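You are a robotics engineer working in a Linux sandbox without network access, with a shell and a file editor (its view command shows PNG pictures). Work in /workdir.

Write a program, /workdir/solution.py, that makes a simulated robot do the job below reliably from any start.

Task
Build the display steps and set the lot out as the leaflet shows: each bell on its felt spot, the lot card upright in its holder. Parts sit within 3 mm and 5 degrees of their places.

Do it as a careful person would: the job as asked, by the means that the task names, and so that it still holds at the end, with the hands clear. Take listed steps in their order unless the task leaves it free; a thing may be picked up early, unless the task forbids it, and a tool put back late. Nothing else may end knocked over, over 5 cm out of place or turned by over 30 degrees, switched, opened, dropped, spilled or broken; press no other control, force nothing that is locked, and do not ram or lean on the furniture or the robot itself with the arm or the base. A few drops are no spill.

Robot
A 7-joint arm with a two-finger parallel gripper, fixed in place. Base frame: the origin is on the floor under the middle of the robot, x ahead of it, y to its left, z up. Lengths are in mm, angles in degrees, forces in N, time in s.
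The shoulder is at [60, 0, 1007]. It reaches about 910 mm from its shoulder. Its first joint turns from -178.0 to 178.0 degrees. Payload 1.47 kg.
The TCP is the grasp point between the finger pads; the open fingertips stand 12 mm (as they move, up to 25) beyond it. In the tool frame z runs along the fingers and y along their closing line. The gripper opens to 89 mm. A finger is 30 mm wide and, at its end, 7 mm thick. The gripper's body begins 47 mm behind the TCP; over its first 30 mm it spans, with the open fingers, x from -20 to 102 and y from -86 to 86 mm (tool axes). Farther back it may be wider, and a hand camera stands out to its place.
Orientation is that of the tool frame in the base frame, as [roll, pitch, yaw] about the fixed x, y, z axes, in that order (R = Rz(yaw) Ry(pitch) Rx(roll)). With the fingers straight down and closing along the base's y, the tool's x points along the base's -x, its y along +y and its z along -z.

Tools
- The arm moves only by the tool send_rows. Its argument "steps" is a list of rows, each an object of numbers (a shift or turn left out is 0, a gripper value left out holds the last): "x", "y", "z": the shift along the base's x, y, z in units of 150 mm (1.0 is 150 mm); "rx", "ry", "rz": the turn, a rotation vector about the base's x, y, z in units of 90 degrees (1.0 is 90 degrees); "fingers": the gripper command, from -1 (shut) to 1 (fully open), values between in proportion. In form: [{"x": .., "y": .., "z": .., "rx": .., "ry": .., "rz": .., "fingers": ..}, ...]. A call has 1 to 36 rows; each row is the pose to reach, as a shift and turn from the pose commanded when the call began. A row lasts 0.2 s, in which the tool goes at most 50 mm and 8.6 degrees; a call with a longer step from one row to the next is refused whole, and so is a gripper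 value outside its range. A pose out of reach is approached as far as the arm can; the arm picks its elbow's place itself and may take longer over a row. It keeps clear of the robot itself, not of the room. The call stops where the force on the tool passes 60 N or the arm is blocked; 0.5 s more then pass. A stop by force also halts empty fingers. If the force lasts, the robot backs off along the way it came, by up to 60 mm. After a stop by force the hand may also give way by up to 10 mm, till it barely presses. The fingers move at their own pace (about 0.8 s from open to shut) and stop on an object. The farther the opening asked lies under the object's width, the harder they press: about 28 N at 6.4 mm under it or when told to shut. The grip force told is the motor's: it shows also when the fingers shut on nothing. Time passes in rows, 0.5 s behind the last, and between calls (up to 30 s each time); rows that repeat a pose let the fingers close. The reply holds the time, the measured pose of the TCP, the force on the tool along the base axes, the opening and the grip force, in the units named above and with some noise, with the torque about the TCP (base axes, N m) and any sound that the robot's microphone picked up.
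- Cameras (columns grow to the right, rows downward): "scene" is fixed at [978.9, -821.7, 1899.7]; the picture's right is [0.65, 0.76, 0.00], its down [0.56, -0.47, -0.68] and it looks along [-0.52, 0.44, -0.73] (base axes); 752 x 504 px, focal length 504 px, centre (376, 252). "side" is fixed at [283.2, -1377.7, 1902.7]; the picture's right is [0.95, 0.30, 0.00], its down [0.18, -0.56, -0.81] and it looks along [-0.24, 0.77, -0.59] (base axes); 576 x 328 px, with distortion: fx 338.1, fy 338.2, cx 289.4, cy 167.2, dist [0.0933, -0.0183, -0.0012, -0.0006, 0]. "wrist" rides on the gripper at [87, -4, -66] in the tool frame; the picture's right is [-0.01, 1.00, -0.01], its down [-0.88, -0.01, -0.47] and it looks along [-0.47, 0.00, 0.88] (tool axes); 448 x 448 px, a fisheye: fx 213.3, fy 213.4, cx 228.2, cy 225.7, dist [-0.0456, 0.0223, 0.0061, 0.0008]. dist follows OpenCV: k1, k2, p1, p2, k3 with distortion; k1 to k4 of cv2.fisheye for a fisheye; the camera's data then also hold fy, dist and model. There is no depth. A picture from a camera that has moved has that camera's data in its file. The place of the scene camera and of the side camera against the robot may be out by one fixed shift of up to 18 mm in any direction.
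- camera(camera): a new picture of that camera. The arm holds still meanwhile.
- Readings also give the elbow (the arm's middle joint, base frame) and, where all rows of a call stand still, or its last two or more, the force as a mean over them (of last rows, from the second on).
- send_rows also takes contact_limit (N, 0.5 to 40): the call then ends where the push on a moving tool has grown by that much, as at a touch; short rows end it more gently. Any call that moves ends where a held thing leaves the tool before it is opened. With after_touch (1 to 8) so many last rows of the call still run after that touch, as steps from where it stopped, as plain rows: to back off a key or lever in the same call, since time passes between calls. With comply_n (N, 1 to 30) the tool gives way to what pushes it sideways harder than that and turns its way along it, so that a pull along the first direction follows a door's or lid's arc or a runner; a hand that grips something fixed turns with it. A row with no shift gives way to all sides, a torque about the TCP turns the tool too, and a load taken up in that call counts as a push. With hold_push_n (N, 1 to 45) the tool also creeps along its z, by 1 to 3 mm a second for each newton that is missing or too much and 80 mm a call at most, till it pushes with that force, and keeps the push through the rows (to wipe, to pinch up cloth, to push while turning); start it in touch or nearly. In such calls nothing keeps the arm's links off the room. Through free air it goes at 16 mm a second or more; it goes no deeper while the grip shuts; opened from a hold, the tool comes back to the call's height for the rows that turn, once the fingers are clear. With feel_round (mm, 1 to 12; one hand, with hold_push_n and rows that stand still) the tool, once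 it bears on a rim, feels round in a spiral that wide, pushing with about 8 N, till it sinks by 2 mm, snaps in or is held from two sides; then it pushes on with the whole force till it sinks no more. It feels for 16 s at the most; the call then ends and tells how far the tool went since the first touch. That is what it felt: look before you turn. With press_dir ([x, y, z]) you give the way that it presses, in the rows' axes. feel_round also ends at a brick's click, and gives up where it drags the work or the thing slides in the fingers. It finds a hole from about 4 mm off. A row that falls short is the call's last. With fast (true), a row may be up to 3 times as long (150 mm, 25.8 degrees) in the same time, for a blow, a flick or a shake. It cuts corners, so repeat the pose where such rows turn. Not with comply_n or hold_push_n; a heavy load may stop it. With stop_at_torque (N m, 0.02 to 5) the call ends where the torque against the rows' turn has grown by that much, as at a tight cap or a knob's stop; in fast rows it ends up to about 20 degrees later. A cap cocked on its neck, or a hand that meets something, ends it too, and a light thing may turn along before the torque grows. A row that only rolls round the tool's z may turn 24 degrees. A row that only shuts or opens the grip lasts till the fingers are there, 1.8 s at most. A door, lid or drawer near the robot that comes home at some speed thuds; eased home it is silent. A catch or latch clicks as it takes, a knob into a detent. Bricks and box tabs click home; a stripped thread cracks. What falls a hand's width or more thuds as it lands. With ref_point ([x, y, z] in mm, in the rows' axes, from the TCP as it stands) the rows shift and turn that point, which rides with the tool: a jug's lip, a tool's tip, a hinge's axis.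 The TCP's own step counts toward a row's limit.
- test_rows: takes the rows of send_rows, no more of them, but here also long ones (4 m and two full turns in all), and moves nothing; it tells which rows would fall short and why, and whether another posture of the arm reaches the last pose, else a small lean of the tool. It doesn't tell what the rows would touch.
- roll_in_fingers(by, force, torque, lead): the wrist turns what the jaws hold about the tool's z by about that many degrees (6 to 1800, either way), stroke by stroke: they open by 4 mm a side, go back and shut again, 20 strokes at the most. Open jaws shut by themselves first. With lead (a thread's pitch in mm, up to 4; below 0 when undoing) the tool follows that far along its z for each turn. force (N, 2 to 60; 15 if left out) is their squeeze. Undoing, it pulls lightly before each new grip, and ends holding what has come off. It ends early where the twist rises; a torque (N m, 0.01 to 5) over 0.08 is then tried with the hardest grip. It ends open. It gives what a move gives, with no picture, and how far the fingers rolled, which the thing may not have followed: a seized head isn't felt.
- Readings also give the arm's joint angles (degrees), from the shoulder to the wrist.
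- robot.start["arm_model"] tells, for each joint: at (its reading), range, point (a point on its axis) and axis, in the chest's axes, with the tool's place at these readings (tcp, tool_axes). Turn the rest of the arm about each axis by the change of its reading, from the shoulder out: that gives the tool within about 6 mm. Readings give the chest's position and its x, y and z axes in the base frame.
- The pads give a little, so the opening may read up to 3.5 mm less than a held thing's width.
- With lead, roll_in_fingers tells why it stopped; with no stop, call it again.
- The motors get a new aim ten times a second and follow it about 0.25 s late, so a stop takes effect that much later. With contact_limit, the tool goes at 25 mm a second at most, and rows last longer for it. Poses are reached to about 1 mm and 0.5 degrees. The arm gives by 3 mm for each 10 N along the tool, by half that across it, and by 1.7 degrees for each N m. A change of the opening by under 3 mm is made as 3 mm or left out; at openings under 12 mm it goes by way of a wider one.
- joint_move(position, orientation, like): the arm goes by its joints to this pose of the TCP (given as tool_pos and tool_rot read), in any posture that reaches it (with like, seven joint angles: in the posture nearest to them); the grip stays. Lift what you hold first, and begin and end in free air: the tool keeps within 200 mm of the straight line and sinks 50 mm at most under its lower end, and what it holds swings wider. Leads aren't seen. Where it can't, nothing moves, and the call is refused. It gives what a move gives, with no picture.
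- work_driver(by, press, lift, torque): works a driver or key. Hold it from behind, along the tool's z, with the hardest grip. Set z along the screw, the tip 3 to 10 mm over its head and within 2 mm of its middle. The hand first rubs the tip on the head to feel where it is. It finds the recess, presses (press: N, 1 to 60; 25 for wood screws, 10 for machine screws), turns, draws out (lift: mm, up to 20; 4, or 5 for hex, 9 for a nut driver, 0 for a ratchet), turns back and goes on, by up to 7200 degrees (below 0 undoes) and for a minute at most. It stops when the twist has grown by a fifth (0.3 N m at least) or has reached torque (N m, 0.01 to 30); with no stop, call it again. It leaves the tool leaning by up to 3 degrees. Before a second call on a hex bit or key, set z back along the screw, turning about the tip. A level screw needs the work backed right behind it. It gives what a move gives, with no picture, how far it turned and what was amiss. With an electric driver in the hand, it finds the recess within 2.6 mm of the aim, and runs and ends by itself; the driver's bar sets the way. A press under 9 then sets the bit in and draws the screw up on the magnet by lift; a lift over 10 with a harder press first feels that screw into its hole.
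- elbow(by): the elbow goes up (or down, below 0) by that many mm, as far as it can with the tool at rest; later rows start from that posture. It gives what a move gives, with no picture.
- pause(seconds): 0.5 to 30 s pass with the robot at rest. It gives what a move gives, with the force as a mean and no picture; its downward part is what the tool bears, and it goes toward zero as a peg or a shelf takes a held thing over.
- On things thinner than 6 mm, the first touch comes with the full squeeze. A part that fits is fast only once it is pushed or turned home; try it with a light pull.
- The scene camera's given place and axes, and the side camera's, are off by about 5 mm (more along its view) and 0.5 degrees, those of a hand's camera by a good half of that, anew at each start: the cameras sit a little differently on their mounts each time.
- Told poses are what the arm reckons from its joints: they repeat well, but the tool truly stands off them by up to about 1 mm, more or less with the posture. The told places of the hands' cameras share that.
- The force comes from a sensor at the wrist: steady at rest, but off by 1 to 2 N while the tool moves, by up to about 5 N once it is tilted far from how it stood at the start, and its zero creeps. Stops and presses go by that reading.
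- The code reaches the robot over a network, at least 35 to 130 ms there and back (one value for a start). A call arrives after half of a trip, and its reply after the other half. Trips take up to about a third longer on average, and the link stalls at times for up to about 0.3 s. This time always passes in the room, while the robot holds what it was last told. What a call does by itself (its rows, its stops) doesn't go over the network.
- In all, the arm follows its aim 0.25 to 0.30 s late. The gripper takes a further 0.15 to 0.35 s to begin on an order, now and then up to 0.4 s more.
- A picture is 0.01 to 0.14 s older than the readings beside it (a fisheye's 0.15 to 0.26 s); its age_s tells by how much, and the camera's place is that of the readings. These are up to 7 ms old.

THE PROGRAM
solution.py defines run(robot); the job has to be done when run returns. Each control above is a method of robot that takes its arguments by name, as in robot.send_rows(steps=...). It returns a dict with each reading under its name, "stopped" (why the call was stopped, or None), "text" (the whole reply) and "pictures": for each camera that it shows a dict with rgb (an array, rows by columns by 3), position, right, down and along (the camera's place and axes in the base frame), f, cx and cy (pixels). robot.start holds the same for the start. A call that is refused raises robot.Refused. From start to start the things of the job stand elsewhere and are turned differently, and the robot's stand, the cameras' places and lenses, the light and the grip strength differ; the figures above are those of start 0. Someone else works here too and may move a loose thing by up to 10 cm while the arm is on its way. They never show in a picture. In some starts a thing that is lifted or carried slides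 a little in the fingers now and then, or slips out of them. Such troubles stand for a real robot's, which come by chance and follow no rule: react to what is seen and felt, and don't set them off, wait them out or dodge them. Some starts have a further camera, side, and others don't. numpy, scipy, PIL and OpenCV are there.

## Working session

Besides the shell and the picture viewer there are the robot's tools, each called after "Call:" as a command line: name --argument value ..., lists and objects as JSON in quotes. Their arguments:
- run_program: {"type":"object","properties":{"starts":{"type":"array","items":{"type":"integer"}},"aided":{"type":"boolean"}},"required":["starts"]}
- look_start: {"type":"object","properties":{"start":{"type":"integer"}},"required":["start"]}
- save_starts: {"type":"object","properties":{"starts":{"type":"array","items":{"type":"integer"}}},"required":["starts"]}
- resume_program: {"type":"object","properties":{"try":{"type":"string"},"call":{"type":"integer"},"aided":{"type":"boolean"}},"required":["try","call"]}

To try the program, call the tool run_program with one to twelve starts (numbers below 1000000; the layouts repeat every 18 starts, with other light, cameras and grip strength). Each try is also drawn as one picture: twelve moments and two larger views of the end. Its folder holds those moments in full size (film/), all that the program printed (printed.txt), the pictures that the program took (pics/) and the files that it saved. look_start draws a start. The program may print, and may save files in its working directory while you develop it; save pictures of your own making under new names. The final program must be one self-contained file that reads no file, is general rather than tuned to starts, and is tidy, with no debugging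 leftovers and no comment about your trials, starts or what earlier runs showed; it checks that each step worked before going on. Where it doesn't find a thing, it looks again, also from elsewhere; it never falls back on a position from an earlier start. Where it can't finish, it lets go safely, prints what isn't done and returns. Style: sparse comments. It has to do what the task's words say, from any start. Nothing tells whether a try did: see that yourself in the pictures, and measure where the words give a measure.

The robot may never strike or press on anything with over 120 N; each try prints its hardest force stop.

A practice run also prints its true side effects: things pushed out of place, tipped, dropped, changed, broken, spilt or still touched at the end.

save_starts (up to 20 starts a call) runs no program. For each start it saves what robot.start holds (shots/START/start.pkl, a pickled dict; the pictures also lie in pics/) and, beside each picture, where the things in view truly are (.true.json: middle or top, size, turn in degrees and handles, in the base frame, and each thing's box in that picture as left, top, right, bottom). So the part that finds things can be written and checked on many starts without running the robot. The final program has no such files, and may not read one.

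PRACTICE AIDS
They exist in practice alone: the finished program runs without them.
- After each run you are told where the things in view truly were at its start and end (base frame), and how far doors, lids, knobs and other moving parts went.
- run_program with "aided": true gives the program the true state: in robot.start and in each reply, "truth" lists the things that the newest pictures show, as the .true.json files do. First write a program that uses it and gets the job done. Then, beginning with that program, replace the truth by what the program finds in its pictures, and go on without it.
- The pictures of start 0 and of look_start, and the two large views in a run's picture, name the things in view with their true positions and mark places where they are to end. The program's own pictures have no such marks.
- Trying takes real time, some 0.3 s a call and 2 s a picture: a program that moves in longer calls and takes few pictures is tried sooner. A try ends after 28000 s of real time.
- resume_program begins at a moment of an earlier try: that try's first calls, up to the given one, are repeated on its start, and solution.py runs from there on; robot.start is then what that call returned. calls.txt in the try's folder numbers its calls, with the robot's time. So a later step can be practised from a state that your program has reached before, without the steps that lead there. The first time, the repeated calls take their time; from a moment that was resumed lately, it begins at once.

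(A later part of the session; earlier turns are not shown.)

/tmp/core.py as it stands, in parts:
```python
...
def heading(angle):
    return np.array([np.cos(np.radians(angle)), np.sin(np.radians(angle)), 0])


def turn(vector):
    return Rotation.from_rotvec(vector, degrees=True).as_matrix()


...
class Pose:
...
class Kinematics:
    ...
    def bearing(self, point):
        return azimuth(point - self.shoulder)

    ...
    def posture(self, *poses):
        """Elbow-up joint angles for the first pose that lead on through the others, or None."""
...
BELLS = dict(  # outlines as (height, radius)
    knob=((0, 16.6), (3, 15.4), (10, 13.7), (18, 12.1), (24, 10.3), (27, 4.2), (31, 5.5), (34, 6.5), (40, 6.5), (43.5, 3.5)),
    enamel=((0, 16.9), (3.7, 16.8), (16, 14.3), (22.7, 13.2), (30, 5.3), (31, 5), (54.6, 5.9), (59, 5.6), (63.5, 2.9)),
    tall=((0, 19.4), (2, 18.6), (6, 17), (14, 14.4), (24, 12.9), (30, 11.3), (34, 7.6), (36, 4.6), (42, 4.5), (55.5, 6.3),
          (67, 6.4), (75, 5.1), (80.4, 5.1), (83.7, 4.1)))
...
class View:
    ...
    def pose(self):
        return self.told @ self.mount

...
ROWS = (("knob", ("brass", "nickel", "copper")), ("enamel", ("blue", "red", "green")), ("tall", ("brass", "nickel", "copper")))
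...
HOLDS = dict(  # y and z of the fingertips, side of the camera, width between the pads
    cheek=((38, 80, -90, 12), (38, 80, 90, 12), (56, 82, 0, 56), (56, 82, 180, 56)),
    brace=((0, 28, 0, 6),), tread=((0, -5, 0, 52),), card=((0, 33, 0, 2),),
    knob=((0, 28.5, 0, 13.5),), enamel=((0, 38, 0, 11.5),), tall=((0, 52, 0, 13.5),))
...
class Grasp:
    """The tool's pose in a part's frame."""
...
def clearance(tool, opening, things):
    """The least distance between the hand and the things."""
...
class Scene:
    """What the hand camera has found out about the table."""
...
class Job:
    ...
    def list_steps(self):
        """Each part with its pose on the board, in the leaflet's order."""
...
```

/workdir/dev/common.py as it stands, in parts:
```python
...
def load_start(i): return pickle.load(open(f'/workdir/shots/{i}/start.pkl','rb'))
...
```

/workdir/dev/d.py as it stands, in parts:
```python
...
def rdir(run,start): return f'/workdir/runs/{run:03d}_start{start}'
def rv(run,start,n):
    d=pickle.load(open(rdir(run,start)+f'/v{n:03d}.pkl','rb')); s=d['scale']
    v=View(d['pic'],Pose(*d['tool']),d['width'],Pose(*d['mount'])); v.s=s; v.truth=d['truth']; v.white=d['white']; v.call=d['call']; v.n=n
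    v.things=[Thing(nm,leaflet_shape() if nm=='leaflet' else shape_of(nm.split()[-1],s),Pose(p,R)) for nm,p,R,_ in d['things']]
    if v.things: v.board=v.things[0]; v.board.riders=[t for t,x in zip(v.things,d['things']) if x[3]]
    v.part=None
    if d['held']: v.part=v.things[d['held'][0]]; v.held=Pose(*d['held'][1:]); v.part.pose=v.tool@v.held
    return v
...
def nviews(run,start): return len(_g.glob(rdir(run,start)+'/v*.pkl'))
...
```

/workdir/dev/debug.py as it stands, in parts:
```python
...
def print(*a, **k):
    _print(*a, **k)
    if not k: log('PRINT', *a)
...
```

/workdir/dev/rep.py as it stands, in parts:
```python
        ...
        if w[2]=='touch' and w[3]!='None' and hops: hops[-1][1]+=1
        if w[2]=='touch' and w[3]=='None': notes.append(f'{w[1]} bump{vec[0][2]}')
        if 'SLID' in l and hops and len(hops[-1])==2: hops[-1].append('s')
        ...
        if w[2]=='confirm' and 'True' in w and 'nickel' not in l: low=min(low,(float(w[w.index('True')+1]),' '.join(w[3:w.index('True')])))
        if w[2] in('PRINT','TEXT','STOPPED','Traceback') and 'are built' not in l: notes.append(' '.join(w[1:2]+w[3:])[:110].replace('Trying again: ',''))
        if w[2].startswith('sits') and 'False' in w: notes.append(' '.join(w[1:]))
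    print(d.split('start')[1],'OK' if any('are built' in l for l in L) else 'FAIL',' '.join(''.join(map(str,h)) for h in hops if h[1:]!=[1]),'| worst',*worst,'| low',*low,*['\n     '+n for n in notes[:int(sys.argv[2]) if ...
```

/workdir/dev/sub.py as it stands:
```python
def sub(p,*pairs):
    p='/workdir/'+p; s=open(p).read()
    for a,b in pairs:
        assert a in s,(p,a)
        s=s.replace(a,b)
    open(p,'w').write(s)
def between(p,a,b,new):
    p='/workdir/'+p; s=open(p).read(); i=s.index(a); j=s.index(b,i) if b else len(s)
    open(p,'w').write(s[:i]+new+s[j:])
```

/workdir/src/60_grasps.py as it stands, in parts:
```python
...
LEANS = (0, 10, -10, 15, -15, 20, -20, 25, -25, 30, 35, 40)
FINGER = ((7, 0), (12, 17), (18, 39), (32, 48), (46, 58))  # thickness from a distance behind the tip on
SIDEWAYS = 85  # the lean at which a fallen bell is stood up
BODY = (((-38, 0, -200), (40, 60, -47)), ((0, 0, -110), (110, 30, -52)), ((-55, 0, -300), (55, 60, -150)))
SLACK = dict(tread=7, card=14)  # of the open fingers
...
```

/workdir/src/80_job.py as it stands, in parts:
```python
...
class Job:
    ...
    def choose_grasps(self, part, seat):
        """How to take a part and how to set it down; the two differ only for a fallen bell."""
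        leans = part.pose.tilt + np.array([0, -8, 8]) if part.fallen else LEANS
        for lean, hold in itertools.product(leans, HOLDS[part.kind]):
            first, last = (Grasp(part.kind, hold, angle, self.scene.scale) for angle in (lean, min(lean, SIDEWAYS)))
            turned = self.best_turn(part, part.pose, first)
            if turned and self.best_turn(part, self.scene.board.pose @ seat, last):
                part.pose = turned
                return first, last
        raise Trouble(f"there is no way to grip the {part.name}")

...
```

```bash
cd /workdir/dev && cat > t32.py <<'EOF'
from d import *
import re,sys
kin=Kinematics(load_start(0))
for run,st in eval(sys.argv[1]):
    out=[]; done=set()
    for n in range(40,nviews(run,st)):
        d=pickle.load(open(rdir(run,st)+f'/v{n:03d}.pkl','rb'))
        if not d['held']: continue
        name=d['things'][d['held'][0]][0]
        if name in done or name.split()[-1] not in BELLS: continue
        v=rv(run,st,n); job=Job.__new__(Job); sc=job.scene=Scene.__new__(Scene); sc.things,sc.board,sc.scale=v.things,v.board,v.s; job.kin=kin
        sc.plan=[[f'{f} {k}' for f in fs] for k,fs in ROWS]; step=job.list_steps()[6+len(done)]; done.add(name); part=v.part
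        if part.kind!='knob': continue
        for lean in (85,75):
            g=Grasp(part.kind,HOLDS[part.kind][0],lean,v.s); out=[]
            for a in range(0,360,15):
                tool=v.board.pose@step.seat@Pose(R=turn(Z*a))@g.pose
                if kin.posture(tool+(Z*100-heading(kin.bearing(tool.p))*24),tool+Z*40,tool) is None: continue
                c,k=min((clearance(tool,g.opening,[x]),x.kind[:2]) for x in v.things if x is not part)
                out.append('%d:%s%d'%(a,k,c))
            print(st,len(done),lean,*out,flush=True)
EOF
python3 t32.py "[(13,5),(13,14),(13,15)]"
```

```text
5 7 85 0:tr0 15:tr0 150:tr1 165:en0 180:ch0 195:ch0 210:br0 225:br0 300:br0 315:br0 330:ch0 345:tr0
5 7 75 0:tr2 15:tr4 150:tr6 165:en0 180:en0 195:ch0 210:br0 225:br0 300:br0 315:br0 330:ch0 345:tr0
5 8 85 0:ch0 15:ch0 150:tr1 165:ch0 180:ch0 195:ch0 210:br0 225:br0 315:br0 330:br0 345:ch0
5 8 75 0:en0 15:ch0 30:kn0 150:tr6 165:ch0 180:en0 195:ch0 210:br0 225:br0 315:br0 330:br0 345:ch0
5 9 85 0:ch0 15:en0 30:kn0 165:tr0 180:tr0 195:tr0 210:ch0 225:br0 240:br0 315:br0 330:br0 345:ch0
5 9 75 0:en0 15:en0 30:kn0 165:tr5 180:tr2 195:tr0 210:ch0 225:br0 315:br0 330:br0 345:ch0
14 7 85 150:tr0 165:ch0 180:ch0 195:ch0 210:br0 225:br0 270:br0 285:br0 300:br0 315:br0 330:ch0 345:tr0
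14 7 75 0:tr2 150:tr5 165:tr0 180:en0 195:ch0 210:br0 225:br0 270:br0 285:br0 300:br0 315:br0 330:ch0 345:tr0
14 8 85 0:ch0 150:tr0 165:ch0 180:ch0 195:ch0 210:br0 225:br0 285:br0 300:br0 315:br0 330:br0 345:ch0
14 8 75 0:ch0 150:tr5 165:ch0 180:ch0 195:ch0 210:br0 225:br0 285:br0 300:br0 315:br0 330:br0 345:ch0
15 7 85 0:tr0 15:tr0 30:tr4 45:tr5 180:ch0 195:ch0 210:br0 225:br0 240:br0 255:br0 345:tr0
15 7 75 0:tr1 15:tr4 30:tr5 45:tr6 60:tr9 180:en0 195:ch0 210:br0 225:br0 240:br0 255:br0 330:ch0 345:tr0
15 8 85 0:ch0 15:ch0 30:kn0 45:kn0 195:ch0 210:br0 225:br0 240:br0 255:br0 345:ch0
15 8 75 0:ch0 15:ch0 30:kn0 45:kn0 60:kn5 180:ch0 195:ch0 210:br0 225:br0 240:br0 255:br0 345:ch0
15 9 85 0:ch0 15:ch0 30:kn0 45:kn0 195:le0 210:ch0 225:br0 240:br0 255:br0 270:br0 330:br0 345:ch0
15 9 75 0:en0 15:kn0 30:kn0 45:kn0 195:le0 210:ch0 225:br0 240:br0 255:br0 270:br0 345:ch0
```

```bash
cd /workdir/dev && python3 - <<'EOF'
from sub import *
sub('src/60_grasps.py',("SIDEWAYS = 85  # the lean at which a fallen bell is stood up\n","STAND_UP = ((0, 85), (-8, 85), (8, 85), (0, 75), (-8, 75), (-8, 68))  # leans to take a fallen bell and to set it down\n"))
sub('src/80_job.py',('''        leans = part.pose.tilt + np.array([0, -8, 8]) if part.fallen else LEANS
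        for lean, hold in itertools.product(leans, HOLDS[part.kind]):
            first, last = (Grasp(part.kind, hold, angle, self.scene.scale) for angle in (lean, min(lean, SIDEWAYS)))
''','''        pairs = np.add(STAND_UP, (part.pose.tilt, 0)) if part.fallen else zip(LEANS, LEANS)
        for leans, hold in itertools.product(pairs, HOLDS[part.kind]):
            first, last = (Grasp(part.kind, hold, lean, self.scene.scale) for lean in leans)
'''))
sub('dev/rep.py',("if w[2]=='touch' and w[3]=='None': notes","if w[2]=='touch' and w[3]=='None' and vec[0][2]>9.5: notes"),
 ("if w[2].startswith('sits') and 'False' in w: notes.append(' '.join(w[1:]))","if w[2]=='sits1' and 'False' in w and hops: hops[-1].append('n')\n        if w[2].startswith('sits') and 'False' in w and (w[2]=='sits3' or float(w[w.index('False')+1])<.5): notes.append(' '.join(w[1:]))"),
 ("if w[2] in('PRINT','TEXT','STOPPED','Traceback') and 'are built' not in l:","if w[2] in('PRINT','TEXT','STOPPED','Traceback') and 'are built' not in l and 'left the tool' not in l:"),
 ("if h[1:]!=[1])","if h[1:]!=[1+(h[0] in('ch','br','tr'))])"))
EOF
cd /workdir && ./build.sh
```

```text
(no output)
```

Call:
run_program --starts '[18,19,20,21,22,23,24,25,26,27,28,29]' --aided true

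```text
start 18: the program ran to its end; ended at 1087 s after 763 calls; force stops 0; side effects: none; picture: runs/018_start18/film.png
truly, at the start (base frame, mm): display board middle [505.0, 211.0, 752.0], turned -148.0 degrees; stepped cheek middle [794.0, 41.0, 803.0], turned -150.0 degrees; stepped cheek middle [835.0, 64.0, 803.0], turned -150.0 degrees; slotted brace middle [315.0, 554.0, 769.0], turned 130.0 degrees; display tread middle [160.0, 430.0, 757.0], turned 130.0 degrees; display tread middle [210.0, 480.0, 757.0], turned 129.0 degrees; display tread middle [270.0, 523.0, 757.0], turned 130.0 degrees; brass knob bell middle [654.0, -15.0, 767.0], turned 107.0 degrees; nickel knob bell middle [623.0, 27.0, 767.0], turned 78.0 degrees; copper knob bell middle [683.0, -66.0, 767.0], turned -21.0 degrees; blue enamel bell middle [726.0, -37.0, 776.0], turned 97.0 degrees; red enamel bell middle [755.0, 38.0, 776.0], turned -73.0 degrees; green enamel bell middle [672.0, 33.0, 776.0], turned -34.0 degrees; tall nickel bell middle [700.0, -128.0, 786.0], turned 88.0 degrees; tall copper bell middle [783.0, -91.0, 786.0], turned 37.0 degrees; tall brass bell middle [705.0, 86.0, 786.0], turned 81.0 degrees
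truly, at the end (base frame, mm): display board middle [505.0, 211.0, 752.0], turned -148.0 degrees; stepped cheek middle [585.0, 237.0, 801.0], turned -148.0 degrees; stepped cheek middle [447.0, 149.0, 801.0], turned -148.0 degrees; slotted brace middle [553.0, 133.0, 824.0], turned 32.0 degrees; display tread middle [546.0, 147.0, 853.0], turned 32.0 degrees; display tread middle [488.0, 239.0, 787.0], turned 32.0 degrees; display tread middle [516.0, 193.0, 820.0], turned 32.0 degrees; brass knob bell middle [530.0, 266.0, 812.0], turned -100.0 degrees; nickel knob bell middle [488.0, 239.0, 812.0], turned -159.0 degrees; copper knob bell middle [445.0, 213.0, 812.0], turned 101.0 degrees; blue enamel bell middle [559.0, 220.0, 855.0], turned -140.0 degrees; red enamel bell middle [516.0, 194.0, 855.0], turned 49.0 degrees; green enamel bell middle [474.0, 166.0, 855.0], turned 88.0 degrees; tall nickel bell middle [588.0, 174.0, 898.0], turned 120.0 degrees; tall copper bell middle [546.0, 147.0, 898.0], turned 54.0 degrees; tall brass bell middle [502.0, 120.0, 898.0], turned 83.0 degrees
Setting the card: the board is not where it was.
Setting the card: the board is not where it was.
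Setting the card: the board is not where it was.
Setting the card: the board is not where it was.
Setting the card: the board is not where it was.
Setting the card: the board is not where it was.
Setting the card: the board is not where it was.
Setting the card: the board is not where it was.
Setting the card: the board is not where it was.
Setting the card: the board is not where it was.
Setting the card: the board is not where it was.
Setting the card: the board is not where it was.
The steps are built and the lot is set out.

start 19: the program ran to its end; ended at 1106 s after 770 calls; force stops 0; side effects: none; picture: runs/018_start19/film.png
truly, at the start (base frame, mm): display board middle [581.0, 91.0, 758.0], turned -68.0 degrees; stepped cheek middle [784.0, -128.0, 808.0], turned -156.0 degrees; stepped cheek middle [825.0, -109.0, 808.0], turned -156.0 degrees; slotted brace middle [465.0, 473.0, 775.0], turned 136.0 degrees; display tread middle [336.0, 340.0, 763.0], turned 137.0 degrees; display tread middle [376.0, 387.0, 763.0], turned 136.0 degrees; display tread middle [425.0, 438.0, 763.0], turned 133.0 degrees; brass knob bell middle [711.0, -200.0, 772.0], turned 66.0 degrees; nickel knob bell middle [605.0, -97.0, 772.0], turned 69.0 degrees; copper knob bell middle [668.0, -227.0, 772.0], turned -33.0 degrees; blue enamel bell middle [731.0, -141.0, 781.0], turned 35.0 degrees; red enamel bell middle [626.0, -149.0, 781.0], turned 137.0 degrees; green enamel bell middle [667.0, -126.0, 781.0], turned -34.0 degrees; tall nickel bell middle [705.0, -43.0, 791.0], turned -51.0 degrees; tall copper bell middle [698.0, -263.0, 791.0], turned 54.0 degrees; tall brass bell middle [785.0, -245.0, 791.0], turned -123.0 degrees
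truly, at the end (base frame, mm): display board middle [581.0, 91.0, 758.0], turned -68.0 degrees; stepped cheek middle [570.0, 173.0, 806.0], turned -68.0 degrees; stepped cheek middle [630.0, 25.0, 806.0], turned -68.0 degrees; slotted brace middle [663.0, 125.0, 828.0], turned -68.0 degrees; display tread middle [551.0, 79.0, 792.0], turned -68.0 degrees; display tread middle [601.0, 99.0, 824.0], turned -68.0 degrees; display tread middle [649.0, 119.0, 857.0], turned -68.0 degrees; brass knob bell middle [533.0, 125.0, 817.0], turned 118.0 degrees; nickel knob bell middle [552.0, 79.0, 817.0], turned -59.0 degrees; copper knob bell middle [570.0, 33.0, 817.0], turned -175.0 degrees; blue enamel bell middle [582.0, 146.0, 858.0], turned -77.0 degrees; red enamel bell middle [601.0, 100.0, 858.0], turned -20.0 degrees; green enamel bell middle [620.0, 54.0, 858.0], turned -170.0 degrees; tall nickel bell middle [631.0, 165.0, 901.0], turned 16.0 degrees; tall copper bell middle [649.0, 120.0, 901.0], turned 31.0 degrees; tall brass bell middle [668.0, 73.0, 901.0], turned -161.0 degrees
Setting the green enamel: the part slipped out of the fingers.
Setting the card: the board is not where it was.
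Setting the card: the board is not where it was.
Setting the card: the board is not where it was.
Setting the card: the board is not where it was.
Setting the card: the board is not where it was.
Setting the card: the board is not where it was.
Setting the card: the part slipped out of the fingers.
The steps are built and the lot is set out.

start 20: the program ran to its end; ended at 873 s after 632 calls; force stops 0; side effects: none; picture: runs/018_start20/film.png
truly, at the start (base frame, mm): display board middle [529.0, 221.0, 761.0], turned 170.0 degrees; stepped cheek middle [764.0, -40.0, 811.0], turned -148.0 degrees; stepped cheek middle [803.0, -16.0, 811.0], turned -148.0 degrees; slotted brace middle [380.0, 529.0, 778.0], turned 138.0 degrees; display tread middle [246.0, 387.0, 766.0], turned 138.0 degrees; display tread middle [293.0, 440.0, 766.0], turned 139.0 degrees; display tread middle [340.0, 492.0, 766.0], turned 138.0 degrees; brass knob bell middle [765.0, -124.0, 775.0], turned 47.0 degrees; nickel knob bell middle [591.0, -69.0, 775.0], turned -140.0 degrees; copper knob bell middle [676.0, -208.0, 775.0], turned 74.0 degrees; blue enamel bell middle [663.0, -51.0, 784.0], turned 74.0 degrees; red enamel bell middle [670.0, 8.0, 784.0], turned 75.0 degrees; green enamel bell middle [652.0, -160.0, 784.0], turned -101.0 degrees; tall nickel bell middle [752.0, -175.0, 795.0], turned 48.0 degrees; tall copper bell middle [700.0, -148.0, 795.0], turned 31.0 degrees; tall brass bell middle [716.0, -35.0, 795.0], turned -139.0 degrees
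truly, at the end (base frame, mm): display board middle [529.0, 221.0, 761.0], turned 170.0 degrees; stepped cheek middle [604.0, 186.0, 809.0], turned 170.0 degrees; stepped cheek middle [447.0, 214.0, 809.0], turned 169.0 degrees; slotted brace middle [513.0, 133.0, 831.0], turned -10.0 degrees; display tread middle [535.0, 253.0, 795.0], turned -11.0 degrees; display tread middle [525.0, 200.0, 827.0], turned -11.0 degrees; display tread middle [515.0, 148.0, 860.0], turned -11.0 degrees; brass knob bell middle [584.0, 245.0, 820.0], turned -39.0 degrees; nickel knob bell middle [536.0, 253.0, 820.0], turned -61.0 degrees; copper knob bell middle [487.0, 262.0, 820.0], turned 168.0 degrees; blue enamel bell middle [575.0, 191.0, 862.0], turned 153.0 degrees; red enamel bell middle [526.0, 200.0, 862.0], turned 154.0 degrees; green enamel bell middle [476.0, 209.0, 862.0], turned -6.0 degrees; tall nickel bell middle [564.0, 139.0, 904.0], turned 82.0 degrees; tall copper bell middle [515.0, 148.0, 904.0], turned 66.0 degrees; tall brass bell middle [467.0, 157.0, 904.0], turned -120.0 degrees
The steps are built and the lot is set out.

start 21: the program ran to its end; ended at 804 s after 611 calls; force stops 0; side effects: none; picture: runs/018_start21/film.png
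truly, at the start (base frame, mm): display board middle [456.0, 367.0, 753.0], turned -97.0 degrees; stepped cheek middle [723.0, 209.0, 801.0], turned -133.0 degrees; stepped cheek middle [754.0, 241.0, 801.0], turned -133.0 degrees; slotted brace middle [245.0, 627.0, 769.0], turned 137.0 degrees; display tread middle [113.0, 491.0, 758.0], turned 137.0 degrees; display tread middle [160.0, 541.0, 758.0], turned 137.0 degrees; display tread middle [208.0, 583.0, 758.0], turned 137.0 degrees; brass knob bell middle [694.0, 35.0, 767.0], turned -34.0 degrees; nickel knob bell middle [563.0, 141.0, 767.0], turned 7.0 degrees; copper knob bell middle [651.0, 75.0, 767.0], turned -160.0 degrees; blue enamel bell middle [679.0, 116.0, 775.0], turned 90.0 degrees; red enamel bell middle [610.0, 108.0, 775.0], turned -38.0 degrees; green enamel bell middle [758.0, 92.0, 775.0], turned -131.0 degrees; tall nickel bell middle [614.0, 169.0, 785.0], turned -115.0 degrees; tall copper bell middle [670.0, 175.0, 785.0], turned -174.0 degrees; tall brass bell middle [633.0, 226.0, 785.0], turned 36.0 degrees
truly, at the end (base frame, mm): display board middle [456.0, 367.0, 753.0], turned -97.0 degrees; stepped cheek middle [486.0, 442.0, 799.0], turned -97.0 degrees; stepped cheek middle [466.0, 288.0, 799.0], turned -97.0 degrees; slotted brace middle [542.0, 356.0, 821.0], turned 83.0 degrees; display tread middle [425.0, 372.0, 786.0], turned 83.0 degrees; display tread middle [475.0, 365.0, 817.0], turned 83.0 degrees; display tread middle [528.0, 358.0, 849.0], turned 83.0 degrees; brass knob bell middle [431.0, 419.0, 810.0], turned 139.0 degrees; nickel knob bell middle [426.0, 371.0, 810.0], turned 165.0 degrees; copper knob bell middle [420.0, 324.0, 810.0], turned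 12.0 degrees; blue enamel bell middle [483.0, 413.0, 850.0], turned -112.0 degrees; red enamel bell middle [477.0, 365.0, 850.0], turned 120.0 degrees; green enamel bell middle [471.0, 317.0, 850.0], turned 27.0 degrees; tall nickel bell middle [532.0, 406.0, 892.0], turned -93.0 degrees; tall copper bell middle [527.0, 359.0, 892.0], turned -137.0 degrees; tall brass bell middle [522.0, 311.0, 892.0], turned 73.0 degrees
The steps are built and the lot is set out.

start 22: the program ran to its end; ended at 809 s after 630 calls; force stops 0; side effects: none; picture: runs/018_start22/film.png
truly, at the start (base frame, mm): display board middle [486.0, 148.0, 751.0], turned 59.0 degrees; stepped cheek middle [684.0, -59.0, 801.0], turned -135.0 degrees; stepped cheek middle [716.0, -27.0, 801.0], turned -135.0 degrees; slotted brace middle [418.0, 472.0, 768.0], turned 122.0 degrees; display tread middle [251.0, 373.0, 756.0], turned 122.0 degrees; display tread middle [310.0, 410.0, 756.0], turned 122.0 degrees; display tread middle [374.0, 456.0, 756.0], turned 119.0 degrees; brass knob bell middle [517.0, -122.0, 765.0], turned 22.0 degrees; nickel knob bell middle [586.0, -110.0, 765.0], turned 70.0 degrees; copper knob bell middle [621.0, -230.0, 765.0], turned -62.0 degrees; blue enamel bell middle [662.0, -162.0, 775.0], turned 172.0 degrees; red enamel bell middle [569.0, -34.0, 775.0], turned 156.0 degrees; green enamel bell middle [559.0, -145.0, 775.0], turned 43.0 degrees; tall nickel bell middle [728.0, -164.0, 785.0], turned 131.0 degrees; tall copper bell middle [669.0, -111.0, 785.0], turned -166.0 degrees; tall brass bell middle [601.0, -175.0, 785.0], turned -60.0 degrees
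truly, at the end (base frame, mm): display board middle [486.0, 148.0, 751.0], turned 59.0 degrees; stepped cheek middle [428.0, 90.0, 799.0], turned 59.0 degrees; stepped cheek middle [510.0, 228.0, 799.0], turned 59.0 degrees; slotted brace middle [409.0, 194.0, 821.0], turned 59.0 degrees; display tread middle [515.0, 132.0, 785.0], turned 59.0 degrees; display tread middle [469.0, 159.0, 817.0], turned 59.0 degrees; display tread middle [423.0, 188.0, 850.0], turned 59.0 degrees; brass knob bell middle [489.0, 89.0, 810.0], turned 5.0 degrees; nickel knob bell middle [514.0, 132.0, 810.0], turned 53.0 degrees; copper knob bell middle [540.0, 174.0, 810.0], turned -78.0 degrees; blue enamel bell middle [443.0, 117.0, 852.0], turned 156.0 degrees; red enamel bell middle [468.0, 160.0, 852.0], turned 124.0 degrees; green enamel bell middle [494.0, 202.0, 852.0], turned -34.0 degrees; tall nickel bell middle [397.0, 145.0, 894.0], turned 175.0 degrees; tall copper bell middle [423.0, 187.0, 894.0], turned -122.0 degrees; tall brass bell middle [447.0, 229.0, 894.0], turned -16.0 degrees
The steps are built and the lot is set out.

start 23: the program ran to its end; ended at 834 s after 614 calls; force stops 0; side effects: none; picture: runs/018_start23/film.png
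truly, at the start (base frame, mm): display board middle [477.0, 245.0, 747.0], turned 123.0 degrees; stepped cheek middle [701.0, 19.0, 799.0], turned -132.0 degrees; stepped cheek middle [733.0, 55.0, 799.0], turned -132.0 degrees; slotted brace middle [300.0, 594.0, 764.0], turned 137.0 degrees; display tread middle [159.0, 450.0, 752.0], turned -39.0 degrees; display tread middle [209.0, 503.0, 752.0], turned 137.0 degrees; display tread middle [259.0, 557.0, 752.0], turned 137.0 degrees; brass knob bell middle [715.0, -50.0, 762.0], turned 114.0 degrees; nickel knob bell middle [674.0, -78.0, 762.0], turned -128.0 degrees; copper knob bell middle [605.0, 40.0, 762.0], turned 30.0 degrees; blue enamel bell middle [589.0, -7.0, 771.0], turned -153.0 degrees; red enamel bell middle [521.0, -50.0, 771.0], turned 103.0 degrees; green enamel bell middle [756.0, -79.0, 771.0], turned 25.0 degrees; tall nickel bell middle [646.0, -157.0, 781.0], turned -77.0 degrees; tall copper bell middle [566.0, -70.0, 781.0], turned 124.0 degrees; tall brass bell middle [656.0, 0.0, 781.0], turned -153.0 degrees
truly, at the end (base frame, mm): display board middle [477.0, 245.0, 747.0], turned 123.0 degrees; stepped cheek middle [504.0, 164.0, 797.0], turned 123.0 degrees; stepped cheek middle [414.0, 303.0, 797.0], turned 123.0 degrees; slotted brace middle [399.0, 195.0, 819.0], turned -57.0 degrees; display tread middle [506.0, 263.0, 782.0], turned 123.0 degrees; display tread middle [458.0, 233.0, 815.0], turned -57.0 degrees; display tread middle [412.0, 204.0, 849.0], turned -57.0 degrees; brass knob bell middle [534.0, 221.0, 808.0], turned 131.0 degrees; nickel knob bell middle [505.0, 264.0, 808.0], turned -95.0 degrees; copper knob bell middle [478.0, 307.0, 808.0], turned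 63.0 degrees; blue enamel bell middle [486.0, 190.0, 851.0], turned -120.0 degrees; red enamel bell middle [459.0, 234.0, 851.0], turned 135.0 degrees; green enamel bell middle [430.0, 277.0, 851.0], turned 58.0 degrees; tall nickel bell middle [440.0, 160.0, 895.0], turned -44.0 degrees; tall copper bell middle [412.0, 204.0, 895.0], turned 112.0 degrees; tall brass bell middle [384.0, 248.0, 895.0], turned -60.0 degrees
The steps are built and the lot is set out.

start 24: the program ran to its end; ended at 647 s after 482 calls; force stops 0; side effects: none; picture: runs/018_start24/film.png
truly, at the start (base frame, mm): display board middle [373.0, 304.0, 745.0], turned 11.0 degrees; stepped cheek middle [672.0, 220.0, 794.0], turned -121.0 degrees; stepped cheek middle [695.0, 259.0, 794.0], turned -121.0 degrees; slotted brace middle [179.0, 654.0, 761.0], turned 147.0 degrees; display tread middle [70.0, 497.0, 750.0], turned 142.0 degrees; display tread middle [108.0, 555.0, 750.0], turned 147.0 degrees; display tread middle [141.0, 608.0, 750.0], turned 147.0 degrees; brass knob bell middle [517.0, 126.0, 759.0], turned -140.0 degrees; nickel knob bell middle [660.0, 39.0, 759.0], turned 3.0 degrees; copper knob bell middle [681.0, 95.0, 759.0], turned -119.0 degrees; blue enamel bell middle [560.0, 104.0, 768.0], turned 63.0 degrees; red enamel bell middle [587.0, 171.0, 768.0], turned -92.0 degrees; green enamel bell middle [729.0, 148.0, 768.0], turned -94.0 degrees; tall nickel bell middle [614.0, 68.0, 778.0], turned 68.0 degrees; tall copper bell middle [637.0, 186.0, 778.0], turned -153.0 degrees; tall brass bell middle [558.0, 236.0, 778.0], turned -128.0 degrees
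truly, at the end (base frame, mm): display board middle [373.0, 304.0, 745.0], turned 11.0 degrees; stepped cheek middle [292.0, 310.0, 792.0], turned 10.0 degrees; stepped cheek middle [447.0, 339.0, 792.0], turned 11.0 degrees; slotted brace middle [357.0, 390.0, 814.0], turned 11.0 degrees; display tread middle [369.0, 324.0, 810.0], turned 11.0 degrees; display tread middle [391.0, 191.0, 749.0], turned 11.0 degrees; display tread middle [378.0, 273.0, 778.0], turned 10.0 degrees; brass knob bell middle [517.0, 126.0, 759.0], turned -140.0 degrees; nickel knob bell middle [660.0, 39.0, 759.0], turned 3.0 degrees; copper knob bell middle [681.0, 95.0, 759.0], turned -119.0 degrees; blue enamel bell middle [560.0, 104.0, 768.0], turned 63.0 degrees; red enamel bell middle [587.0, 171.0, 768.0], turned -92.0 degrees; green enamel bell middle [729.0, 148.0, 768.0], turned -94.0 degrees; tall nickel bell middle [614.0, 68.0, 778.0], turned 68.0 degrees; tall copper bell middle [637.0, 186.0, 778.0], turned -153.0 degrees; tall brass bell middle [558.0, 236.0, 778.0], turned -128.0 degrees
Setting the tread: the part slipped out of the fingers.
Setting the tread: the part slipped out of the fingers.
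Setting the tread: the tread is not where it was.
Setting the tread: the tread is not where it was.
Setting the tread: the tread is not where it was.
Setting the tread: the tread is not where it was.
Setting the tread: the tread is not where it was.
Setting the tread: the tread is not where it was.
Setting the tread: the tread is not where it was.
Stopped because the tread could not be set in its place. Not done: tread, nickel tall, copper tall, brass tall, blue enamel, red enamel, green enamel, brass knob, nickel knob, copper knob, card.

start 25: the program ran to its end; ended at 849 s after 654 calls; force stops 0; side effects: none; picture: runs/018_start25/film.png
truly, at the start (base frame, mm): display board middle [477.0, 209.0, 761.0], turned 29.0 degrees; stepped cheek middle [749.0, -4.0, 809.0], turned -140.0 degrees; stepped cheek middle [783.0, 24.0, 809.0], turned -140.0 degrees; slotted brace middle [385.0, 548.0, 777.0], turned 136.0 degrees; display tread middle [263.0, 388.0, 766.0], turned 141.0 degrees; display tread middle [298.0, 448.0, 766.0], turned 138.0 degrees; display tread middle [344.0, 498.0, 766.0], turned 138.0 degrees; brass knob bell middle [567.0, -14.0, 775.0], turned -68.0 degrees; nickel knob bell middle [613.0, -82.0, 775.0], turned 4.0 degrees; copper knob bell middle [652.0, -32.0, 775.0], turned -67.0 degrees; blue enamel bell middle [690.0, -179.0, 783.0], turned -72.0 degrees; red enamel bell middle [639.0, -121.0, 783.0], turned -18.0 degrees; green enamel bell middle [728.0, -155.0, 783.0], turned 61.0 degrees; tall nickel bell middle [630.0, 32.0, 793.0], turned -10.0 degrees; tall copper bell middle [749.0, -104.0, 793.0], turned -139.0 degrees; tall brass bell middle [699.0, -100.0, 793.0], turned -127.0 degrees
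truly, at the end (base frame, mm): display board middle [477.0, 208.0, 761.0], turned 29.0 degrees; stepped cheek middle [400.0, 188.0, 807.0], turned 29.0 degrees; stepped cheek middle [535.0, 264.0, 807.0], turned 29.0 degrees; slotted brace middle [435.0, 284.0, 829.0], turned 30.0 degrees; display tread middle [493.0, 181.0, 794.0], turned 30.0 degrees; display tread middle [468.0, 226.0, 825.0], turned 30.0 degrees; display tread middle [442.0, 271.0, 856.0], turned 30.0 degrees; brass knob bell middle [451.0, 158.0, 818.0], turned -128.0 degrees; nickel knob bell middle [493.0, 181.0, 818.0], turned -42.0 degrees; copper knob bell middle [534.0, 205.0, 818.0], turned -127.0 degrees; blue enamel bell middle [426.0, 203.0, 858.0], turned -148.0 degrees; red enamel bell middle [467.0, 226.0, 858.0], turned -48.0 degrees; green enamel bell middle [509.0, 250.0, 858.0], turned 16.0 degrees; tall nickel bell middle [400.0, 247.0, 899.0], turned 19.0 degrees; tall copper bell middle [443.0, 271.0, 899.0], turned -95.0 degrees; tall brass bell middle [484.0, 294.0, 899.0], turned -82.0 degrees
The steps are built and the lot is set out.

start 26: the program ran to its end; ended at 806 s after 615 calls; force stops 0; side effects: none; picture: runs/018_start26/film.png
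truly, at the start (base frame, mm): display board middle [516.0, 159.0, 751.0], turned 36.0 degrees; stepped cheek middle [774.0, -37.0, 803.0], turned -127.0 degrees; stepped cheek middle [803.0, 1.0, 803.0], turned 53.0 degrees; slotted brace middle [447.0, 517.0, 768.0], turned 133.0 degrees; display tread middle [296.0, 381.0, 756.0], turned 133.0 degrees; display tread middle [349.0, 432.0, 756.0], turned 136.0 degrees; display tread middle [415.0, 471.0, 756.0], turned 138.0 degrees; brass knob bell middle [654.0, -79.0, 766.0], turned -17.0 degrees; nickel knob bell middle [694.0, -175.0, 766.0], turned -154.0 degrees; copper knob bell middle [754.0, -169.0, 766.0], turned -77.0 degrees; blue enamel bell middle [621.0, -116.0, 775.0], turned -19.0 degrees; red enamel bell middle [802.0, -178.0, 775.0], turned -11.0 degrees; green enamel bell middle [657.0, -144.0, 775.0], turned -53.0 degrees; tall nickel bell middle [669.0, -12.0, 786.0], turned -137.0 degrees; tall copper bell middle [752.0, -225.0, 786.0], turned 55.0 degrees; tall brass bell middle [753.0, -89.0, 786.0], turned -65.0 degrees
truly, at the end (base frame, mm): display board middle [516.0, 159.0, 751.0], turned 36.0 degrees; stepped cheek middle [435.0, 128.0, 801.0], turned 36.0 degrees; stepped cheek middle [572.0, 226.0, 801.0], turned 36.0 degrees; slotted brace middle [461.0, 235.0, 824.0], turned 36.0 degrees; display tread middle [536.0, 132.0, 786.0], turned 36.0 degrees; display tread middle [503.0, 177.0, 820.0], turned 36.0 degrees; display tread middle [471.0, 222.0, 854.0], turned 36.0 degrees; brass knob bell middle [495.0, 102.0, 813.0], turned -56.0 degrees; nickel knob bell middle [535.0, 132.0, 813.0], turned 167.0 degrees; copper knob bell middle [578.0, 162.0, 813.0], turned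 -116.0 degrees; blue enamel bell middle [461.0, 148.0, 856.0], turned -44.0 degrees; red enamel bell middle [503.0, 177.0, 856.0], turned 130.0 degrees; green enamel bell middle [545.0, 208.0, 856.0], turned -93.0 degrees; tall nickel bell middle [428.0, 193.0, 900.0], turned -116.0 degrees; tall copper bell middle [470.0, 223.0, 900.0], turned 106.0 degrees; tall brass bell middle [513.0, 252.0, 900.0], turned -29.0 degrees
The steps are built and the lot is set out.

start 27: the program ran to its end; ended at 969 s after 850 calls; force stops 0; side effects: none; picture: runs/018_start27/film.png
truly, at the start (base frame, mm): display board middle [528.0, 132.0, 748.0], turned 46.0 degrees; stepped cheek middle [784.0, -62.0, 796.0], turned -145.0 degrees; stepped cheek middle [821.0, -37.0, 796.0], turned -145.0 degrees; slotted brace middle [374.0, 516.0, 764.0], turned 148.0 degrees; display tread middle [263.0, 355.0, 753.0], turned 148.0 degrees; display tread middle [306.0, 416.0, 753.0], turned 148.0 degrees; display tread middle [351.0, 473.0, 753.0], turned 143.0 degrees; brass knob bell middle [777.0, -188.0, 762.0], turned -63.0 degrees; nickel knob bell middle [663.0, -73.0, 762.0], turned -8.0 degrees; copper knob bell middle [615.0, -60.0, 762.0], turned -147.0 degrees; blue enamel bell middle [690.0, -32.0, 770.0], turned -109.0 degrees; red enamel bell middle [674.0, -176.0, 770.0], turned 70.0 degrees; green enamel bell middle [641.0, -112.0, 770.0], turned 134.0 degrees; tall nickel bell middle [728.0, -146.0, 780.0], turned 87.0 degrees; tall copper bell middle [732.0, -76.0, 780.0], turned -139.0 degrees; tall brass bell middle [714.0, -227.0, 780.0], turned -9.0 degrees
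truly, at the end (base frame, mm): display board middle [529.0, 132.0, 748.0], turned 46.0 degrees; stepped cheek middle [436.0, 40.0, 750.0], turned -134.0 degrees; stepped cheek middle [821.0, -36.0, 796.0], turned -145.0 degrees; slotted brace middle [374.0, 516.0, 764.0], turned 148.0 degrees; display tread middle [263.0, 355.0, 753.0], turned 148.0 degrees; display tread middle [306.0, 416.0, 753.0], turned 148.0 degrees; display tread middle [351.0, 473.0, 753.0], turned 143.0 degrees; brass knob bell middle [777.0, -188.0, 762.0], turned -63.0 degrees; nickel knob bell middle [663.0, -73.0, 762.0], turned -8.0 degrees; copper knob bell middle [615.0, -60.0, 762.0], turned -147.0 degrees; blue enamel bell middle [690.0, -32.0, 770.0], turned -109.0 degrees; red enamel bell middle [674.0, -176.0, 770.0], turned 70.0 degrees; green enamel bell middle [641.0, -112.0, 770.0], turned 134.0 degrees; tall nickel bell middle [728.0, -146.0, 780.0], turned 87.0 degrees; tall copper bell middle [732.0, -76.0, 780.0], turned -139.0 degrees; tall brass bell middle [714.0, -227.0, 780.0], turned -9.0 degrees
Setting the cheek: the part slipped out of the fingers.
Setting the cheek: the cheek did not go in.
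Setting the cheek: the cheek did not go in.
Setting the cheek: the cheek did not go in.
Setting the cheek: the cheek did not go in.
Setting the cheek: the cheek did not go in.
Stopped because the cheek could not be set in its place. Not done: cheek, cheek, brace, tread, tread, tread, nickel tall, copper tall, brass tall, blue enamel, red enamel, green enamel, brass knob, nickel knob, copper knob, card.

start 28: the program ran to its end; ended at 866 s after 630 calls; force stops 0; side effects: none; picture: runs/018_start28/film.png
truly, at the start (base frame, mm): display board middle [547.0, 83.0, 758.0], turned -170.0 degrees; stepped cheek middle [793.0, -125.0, 809.0], turned -153.0 degrees; stepped cheek middle [835.0, -103.0, 809.0], turned -153.0 degrees; slotted brace middle [513.0, 472.0, 775.0], turned 109.0 degrees; display tread middle [323.0, 411.0, 763.0], turned 109.0 degrees; display tread middle [387.0, 427.0, 763.0], turned 109.0 degrees; display tread middle [457.0, 453.0, 763.0], turned 110.0 degrees; brass knob bell middle [665.0, -218.0, 773.0], turned 124.0 degrees; nickel knob bell middle [715.0, -193.0, 773.0], turned -113.0 degrees; copper knob bell middle [639.0, -148.0, 773.0], turned 107.0 degrees; blue enamel bell middle [776.0, -222.0, 782.0], turned -94.0 degrees; red enamel bell middle [695.0, -121.0, 782.0], turned -134.0 degrees; green enamel bell middle [617.0, -88.0, 782.0], turned -90.0 degrees; tall nickel bell middle [709.0, -54.0, 792.0], turned 94.0 degrees; tall copper bell middle [759.0, -140.0, 792.0], turned -141.0 degrees; tall brass bell middle [699.0, -261.0, 792.0], turned -124.0 degrees
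truly, at the end (base frame, mm): display board middle [547.0, 83.0, 758.0], turned -170.0 degrees; stepped cheek middle [632.0, 77.0, 807.0], turned -170.0 degrees; stepped cheek middle [470.0, 47.0, 807.0], turned -170.0 degrees; slotted brace middle [563.0, -8.0, 830.0], turned 10.0 degrees; display tread middle [541.0, 115.0, 793.0], turned 11.0 degrees; display tread middle [551.0, 61.0, 826.0], turned 11.0 degrees; display tread middle [561.0, 8.0, 859.0], turned 10.0 degrees; brass knob bell middle [591.0, 125.0, 819.0], turned -120.0 degrees; nickel knob bell middle [541.0, 115.0, 819.0], turned 2.0 degrees; copper knob bell middle [491.0, 107.0, 819.0], turned -137.0 degrees; blue enamel bell middle [601.0, 71.0, 861.0], turned -158.0 degrees; red enamel bell middle [551.0, 62.0, 861.0], turned -18.0 degrees; green enamel bell middle [502.0, 53.0, 861.0], turned 70.0 degrees; tall nickel bell middle [611.0, 16.0, 905.0], turned 105.0 degrees; tall copper bell middle [561.0, 8.0, 905.0], turned -130.0 degrees; tall brass bell middle [511.0, -2.0, 905.0], turned -113.0 degrees
The steps are built and the lot is set out.

start 29: the program ran to its end; ended at 888 s after 639 calls; force stops 0; side effects: none; picture: runs/018_start29/film.png
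truly, at the start (base frame, mm): display board middle [435.0, 352.0, 755.0], turned -23.0 degrees; stepped cheek middle [736.0, 273.0, 808.0], turned -123.0 degrees; stepped cheek middle [761.0, 313.0, 808.0], turned -123.0 degrees; slotted brace middle [241.0, 675.0, 773.0], turned 154.0 degrees; display tread middle [147.0, 495.0, 761.0], turned 157.0 degrees; display tread middle [179.0, 561.0, 761.0], turned 154.0 degrees; display tread middle [212.0, 627.0, 761.0], turned 154.0 degrees; brass knob bell middle [616.0, 154.0, 770.0], turned 133.0 degrees; nickel knob bell middle [687.0, 135.0, 770.0], turned 128.0 degrees; copper knob bell middle [620.0, 215.0, 770.0], turned -143.0 degrees; blue enamel bell middle [773.0, 194.0, 780.0], turned -139.0 degrees; red enamel bell middle [734.0, 83.0, 780.0], turned 61.0 degrees; green enamel bell middle [566.0, 184.0, 780.0], turned -154.0 degrees; tall nickel bell middle [632.0, 266.0, 790.0], turned 81.0 degrees; tall copper bell middle [701.0, 250.0, 790.0], turned 103.0 degrees; tall brass bell middle [713.0, 183.0, 790.0], turned 17.0 degrees
truly, at the end (base frame, mm): display board middle [435.0, 352.0, 755.0], turned -23.0 degrees; stepped cheek middle [366.0, 404.0, 806.0], turned -23.0 degrees; stepped cheek middle [521.0, 340.0, 806.0], turned -23.0 degrees; slotted brace middle [471.0, 438.0, 829.0], turned -23.0 degrees; display tread middle [422.0, 322.0, 791.0], turned -23.0 degrees; display tread middle [443.0, 372.0, 825.0], turned -23.0 degrees; display tread middle [466.0, 423.0, 858.0], turned -23.0 degrees; brass knob bell middle [374.0, 341.0, 817.0], turned 6.0 degrees; nickel knob bell middle [422.0, 322.0, 817.0], turned 1.0 degrees; copper knob bell middle [471.0, 301.0, 817.0], turned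 89.0 degrees; blue enamel bell middle [396.0, 393.0, 860.0], turned 92.0 degrees; red enamel bell middle [444.0, 373.0, 860.0], turned -52.0 degrees; green enamel bell middle [491.0, 352.0, 860.0], turned 78.0 degrees; tall nickel bell middle [418.0, 442.0, 905.0], turned 104.0 degrees; tall copper bell middle [465.0, 423.0, 905.0], turned 96.0 degrees; tall brass bell middle [512.0, 402.0, 905.0], turned 9.0 degrees
Setting the blue enamel: the fingers missed the blue enamel.
The steps are built and the lot is set out.
```

```bash
cd /workdir/dev && python3 rep.py 18 3 | cut -c1-170; echo; grep -A7 "pick card" ../runs/018_start18/log.txt | head -9 | cut -c1-110;  grep -A3 "pick card" ../runs/018_start19/log.txt | head -4 | cut -c1-110; echo; grep -v "touch\|board True" ../runs/018_start27/log.txt | sed -n 5,24p | cut -c1-125; echo; grep -B3 -A9 "left the tool" ../runs/018_start24/log.txt | grep -v "board True" | cut -c1-110
```

```text
18 OK ch3 ch3 br4 tr3 tr3 tr3 ca4 | worst 0.7 red enamel | low 0.52 v128 card 
     c595 Setting the card: the board is not where it was. 
     c599 Setting the card: the board is not where it was. 
     c603 Setting the card: the board is not where it was.
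19 OK ch3 ch7 br6 tr3s tr3 tr3 en0 kn1n ca0 ca4 | worst 1.0 red enamel | low 0.59 v112 card 
     c445 heard: thud 
     c445 Setting the green enamel: the part slipped out of the fingers. 
     c624 Setting the card: the board is not where it was.
20 OK ch4 ch4 br3 tr3 tr3 tr3 ca7 | worst 1.1 blue enamel | low 0.59 v119 tread
21 OK ch3 ch3 br4 tr3 tr3 tr3 ca8 | worst 1.4 nickel knob | low 0.67 v113 tread
22 OK ch3 ch3 br7s tr3 tr3 tr3 ca7n | worst 1.1 tread True | low 0.64 v115 brass tall
23 OK ch3 ch3 br3 tr3 tr3 tr3 ca6 | worst 1.2 card True | low 0.69 v107 card
24 FAIL ch3 ch3 br4 tr0 tr0 tr3 tr3 | worst 0  | low 0.51 v110 tread 
     c175 Setting the tread: the part slipped out of the fingers. 
     c198 Setting the tread: the part slipped out of the fingers. 
     c265 Setting the tread: the tread is not where it was.
25 OK ch5 ch4 br3 tr3 tr3 tr3 ca7n | worst 1.0 copper knob | low 0.52 v122 brass knob
26 OK ch4 ch3 br4 tr3 tr3 tr3 ca6 | worst 1.0 brass knob | low 0.69 v21 cheek
27 FAIL ch0 ch321s | worst 0  | low 0.74 v13 cheek 
     c58 heard: thud 
     c58 Setting the cheek: the part slipped out of the fingers. 
     c228 Setting the cheek: the cheek did not go in.
28 OK ch3 ch3 br8 tr3 tr3 tr3 ca7 | worst 1.0 nickel tall | low 0.68 v86 green enamel
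29 OK ch4 ch3 br4 tr3 tr3 tr3 ca6 | worst 1.3 card True | low 0.62 v13 cheek 
     c372 Setting the blue enamel: the fingers missed the blue enamel.

 780.1 c589 pick card w -0.04 lean 0 side 0 [-0.2 -0.4  0.3]
 787.9 c595   confirm v118 board False 0.44 [0. 0. 0.] 0.00
 787.9 c595   confirm v118 board False 0.25 [0. 0. 0.] 0.00
 787.9 c595   confirm v118 board False 0.14 [0. 0. 0.] 0.00
 787.9 c595   confirm v118 board False 0.23 [0. 0. 0.] 0.00
 787.9 c595   confirm v118 board False 0.10 [0. 0. 0.] 0.00
 787.9 c595   confirm v118 board False 0.13 [0. 0. 0.] 0.00
 787.9 c595   confirm v118 board False 0.27 [0. 0. 0.] 0.00
--
 861.5 c618 pick card w 0.00 lean 0 side 0 [ 0.6  0.9 -0.2]
 869.6 c624   confirm v115 board False 0.11 [0. 0. 0.] 0.00
 869.6 c624   confirm v115 board False 0.14 [0. 0. 0.] 0.00
 869.6 c624   confirm v115 board False 0.29 [0. 0. 0.] 0.00

  82.5 c44   confirm v13 cheek True 0.74 [ 0.62 -0.82 -0.01] -0.46
  85.1 c47   confirm v14 cheek True 0.77 [-0.3  -0.45 -0.03] 0.18
  93.0 c54 pick cheek w 0.12 lean 15 side 90 [0.7 0.2 0.2]
  97.0 c58 STOPPED the held thing left the tool; the commanded pose is now the measured one
  97.0 c58 TEXT heard: thud
 101.3 c58 PRINT Setting the cheek: the part slipped out of the fingers.
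 110.4 c64   confirm v16 cheek True 0.78 [ 0.48 -0.91 -0.  ] -0.17
 113.1 c67   confirm v17 cheek True 0.79 [-0.17 -0.21 -0.  ] 0.05
 120.8 c74 pick cheek w 0.12 lean 30 side 90 [ 0.1 -0.2 -0.2]
 131.3 c80   held v19 cheek 0.85 [-0.1  0.1 -1. ] [-0.  -0.5 -0. ] w 11.20 lag [-0.38  0.26] 
 135.3 c84   held v20 cheek 0.88 [-0.1  0.1 -1.2] [-0.  -0.5 -0.1] w 11.20 lag [0.01 0.04] 
 154.8 c102   held v21 cheek 0.87 [-0.2  0.2 -1.2] [-0.  -0.5  0.1] w 11.20 lag [-0.3 -0.8] 
 174.8 c120   held v22 cheek 0.87 [ 0.1  0.1 -0.7] [-0.  -0.5  0.1] w 11.20 lag [-0.5  0.3] 
 193.8 c138   held v23 cheek 0.88 [-0.1  0.1 -1. ] [-0.  -0.5  0.1] w 11.20 lag [-0.6  0.3] 
 213.3 c156   held v24 cheek 0.87 [-0.3  0.2 -1. ] [-0.  -0.6  0.1] w 11.20 lag [-0.3  0.2] 
 233.0 c174   held v25 cheek 0.88 [-0.1  0.2 -0.7] [-0.  -0.5  0.1] w 11.20 lag [-0.5  0.2] 
 252.2 c192   held v26 cheek 0.89 [-0.4  0.2 -1.3] [-0.  -0.6  0. ] w 11.20 lag [-0.9  0.1] 
 271.4 c210   held v27 cheek 0.87 [-0.1  0.3 -0.8] [-0.  -0.5  0.1] w 11.20 lag [-0.2  0.5] 
 291.3 c228   held v28 cheek 0.88 [-0.2  0.5 -0.9] [-0.  -0.5  0.2] w 11.20 lag [0.3 0.4] 
 291.3 c228 PRINT Setting the cheek: the cheek did not go in.

 240.4 c162   confirm v37 tread True 0.88 [-0.93 -0.24 -0.02] 0.34
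 243.1 c165   confirm v38 tread True 0.89 [ 0.06  0.08 -0.08] 0.01
 252.7 c173 pick tread w -0.31 lean 0 side 0 [-0.3 -0.   0.5]
 254.4 c175 STOPPED stopped in row 3: the held thing left the tool; the commanded pose is now the measured one
 255.8 c175 PRINT Setting the tread: the part slipped out of the fingers.
 264.2 c182   confirm v40 tread True 0.90 [-0.58 -0.21 -0.03] 0.18
 267.0 c185   confirm v41 tread True 0.89 [-0.12 -0.05 -0.1 ] 0.03
 272.8 c189 touch None [-0.5  0.1  5.9] 
 278.4 c194 pick tread w -0.01 lean 0 side 0 [0.1 0.2 6.7]
 282.2 c198 STOPPED the held thing left the tool; the commanded pose is now the measured one
 284.8 c198 PRINT Setting the tread: the part slipped out of the fingers.
 294.9 c206   confirm v43 tread True 0.89 [-0.33  0.86 -0.02] 0.03
 297.6 c209   confirm v44 tread True 0.88 [-0.18 -0.2  -0.09] 0.06
 306.7 c217 pick tread w -0.31 lean 0 side 0 [ 0.  0. -0.]
 314.2 c223   held v46 tread 0.89 [ 0.1 -0.4 -0.7] [ 0.  -0.3 -0. ] w 48.30 lag [-0.1  -0.44] 
 318.6 c227   held v47 tread 0.95 [ 0.1 -0.2 -0.5] [ 0.  -0.2  0. ] w 48.30 lag [-0.07 -0.18] 
 320.8 c228 touch tread [ 0.4 -0.1  0.1] free
```

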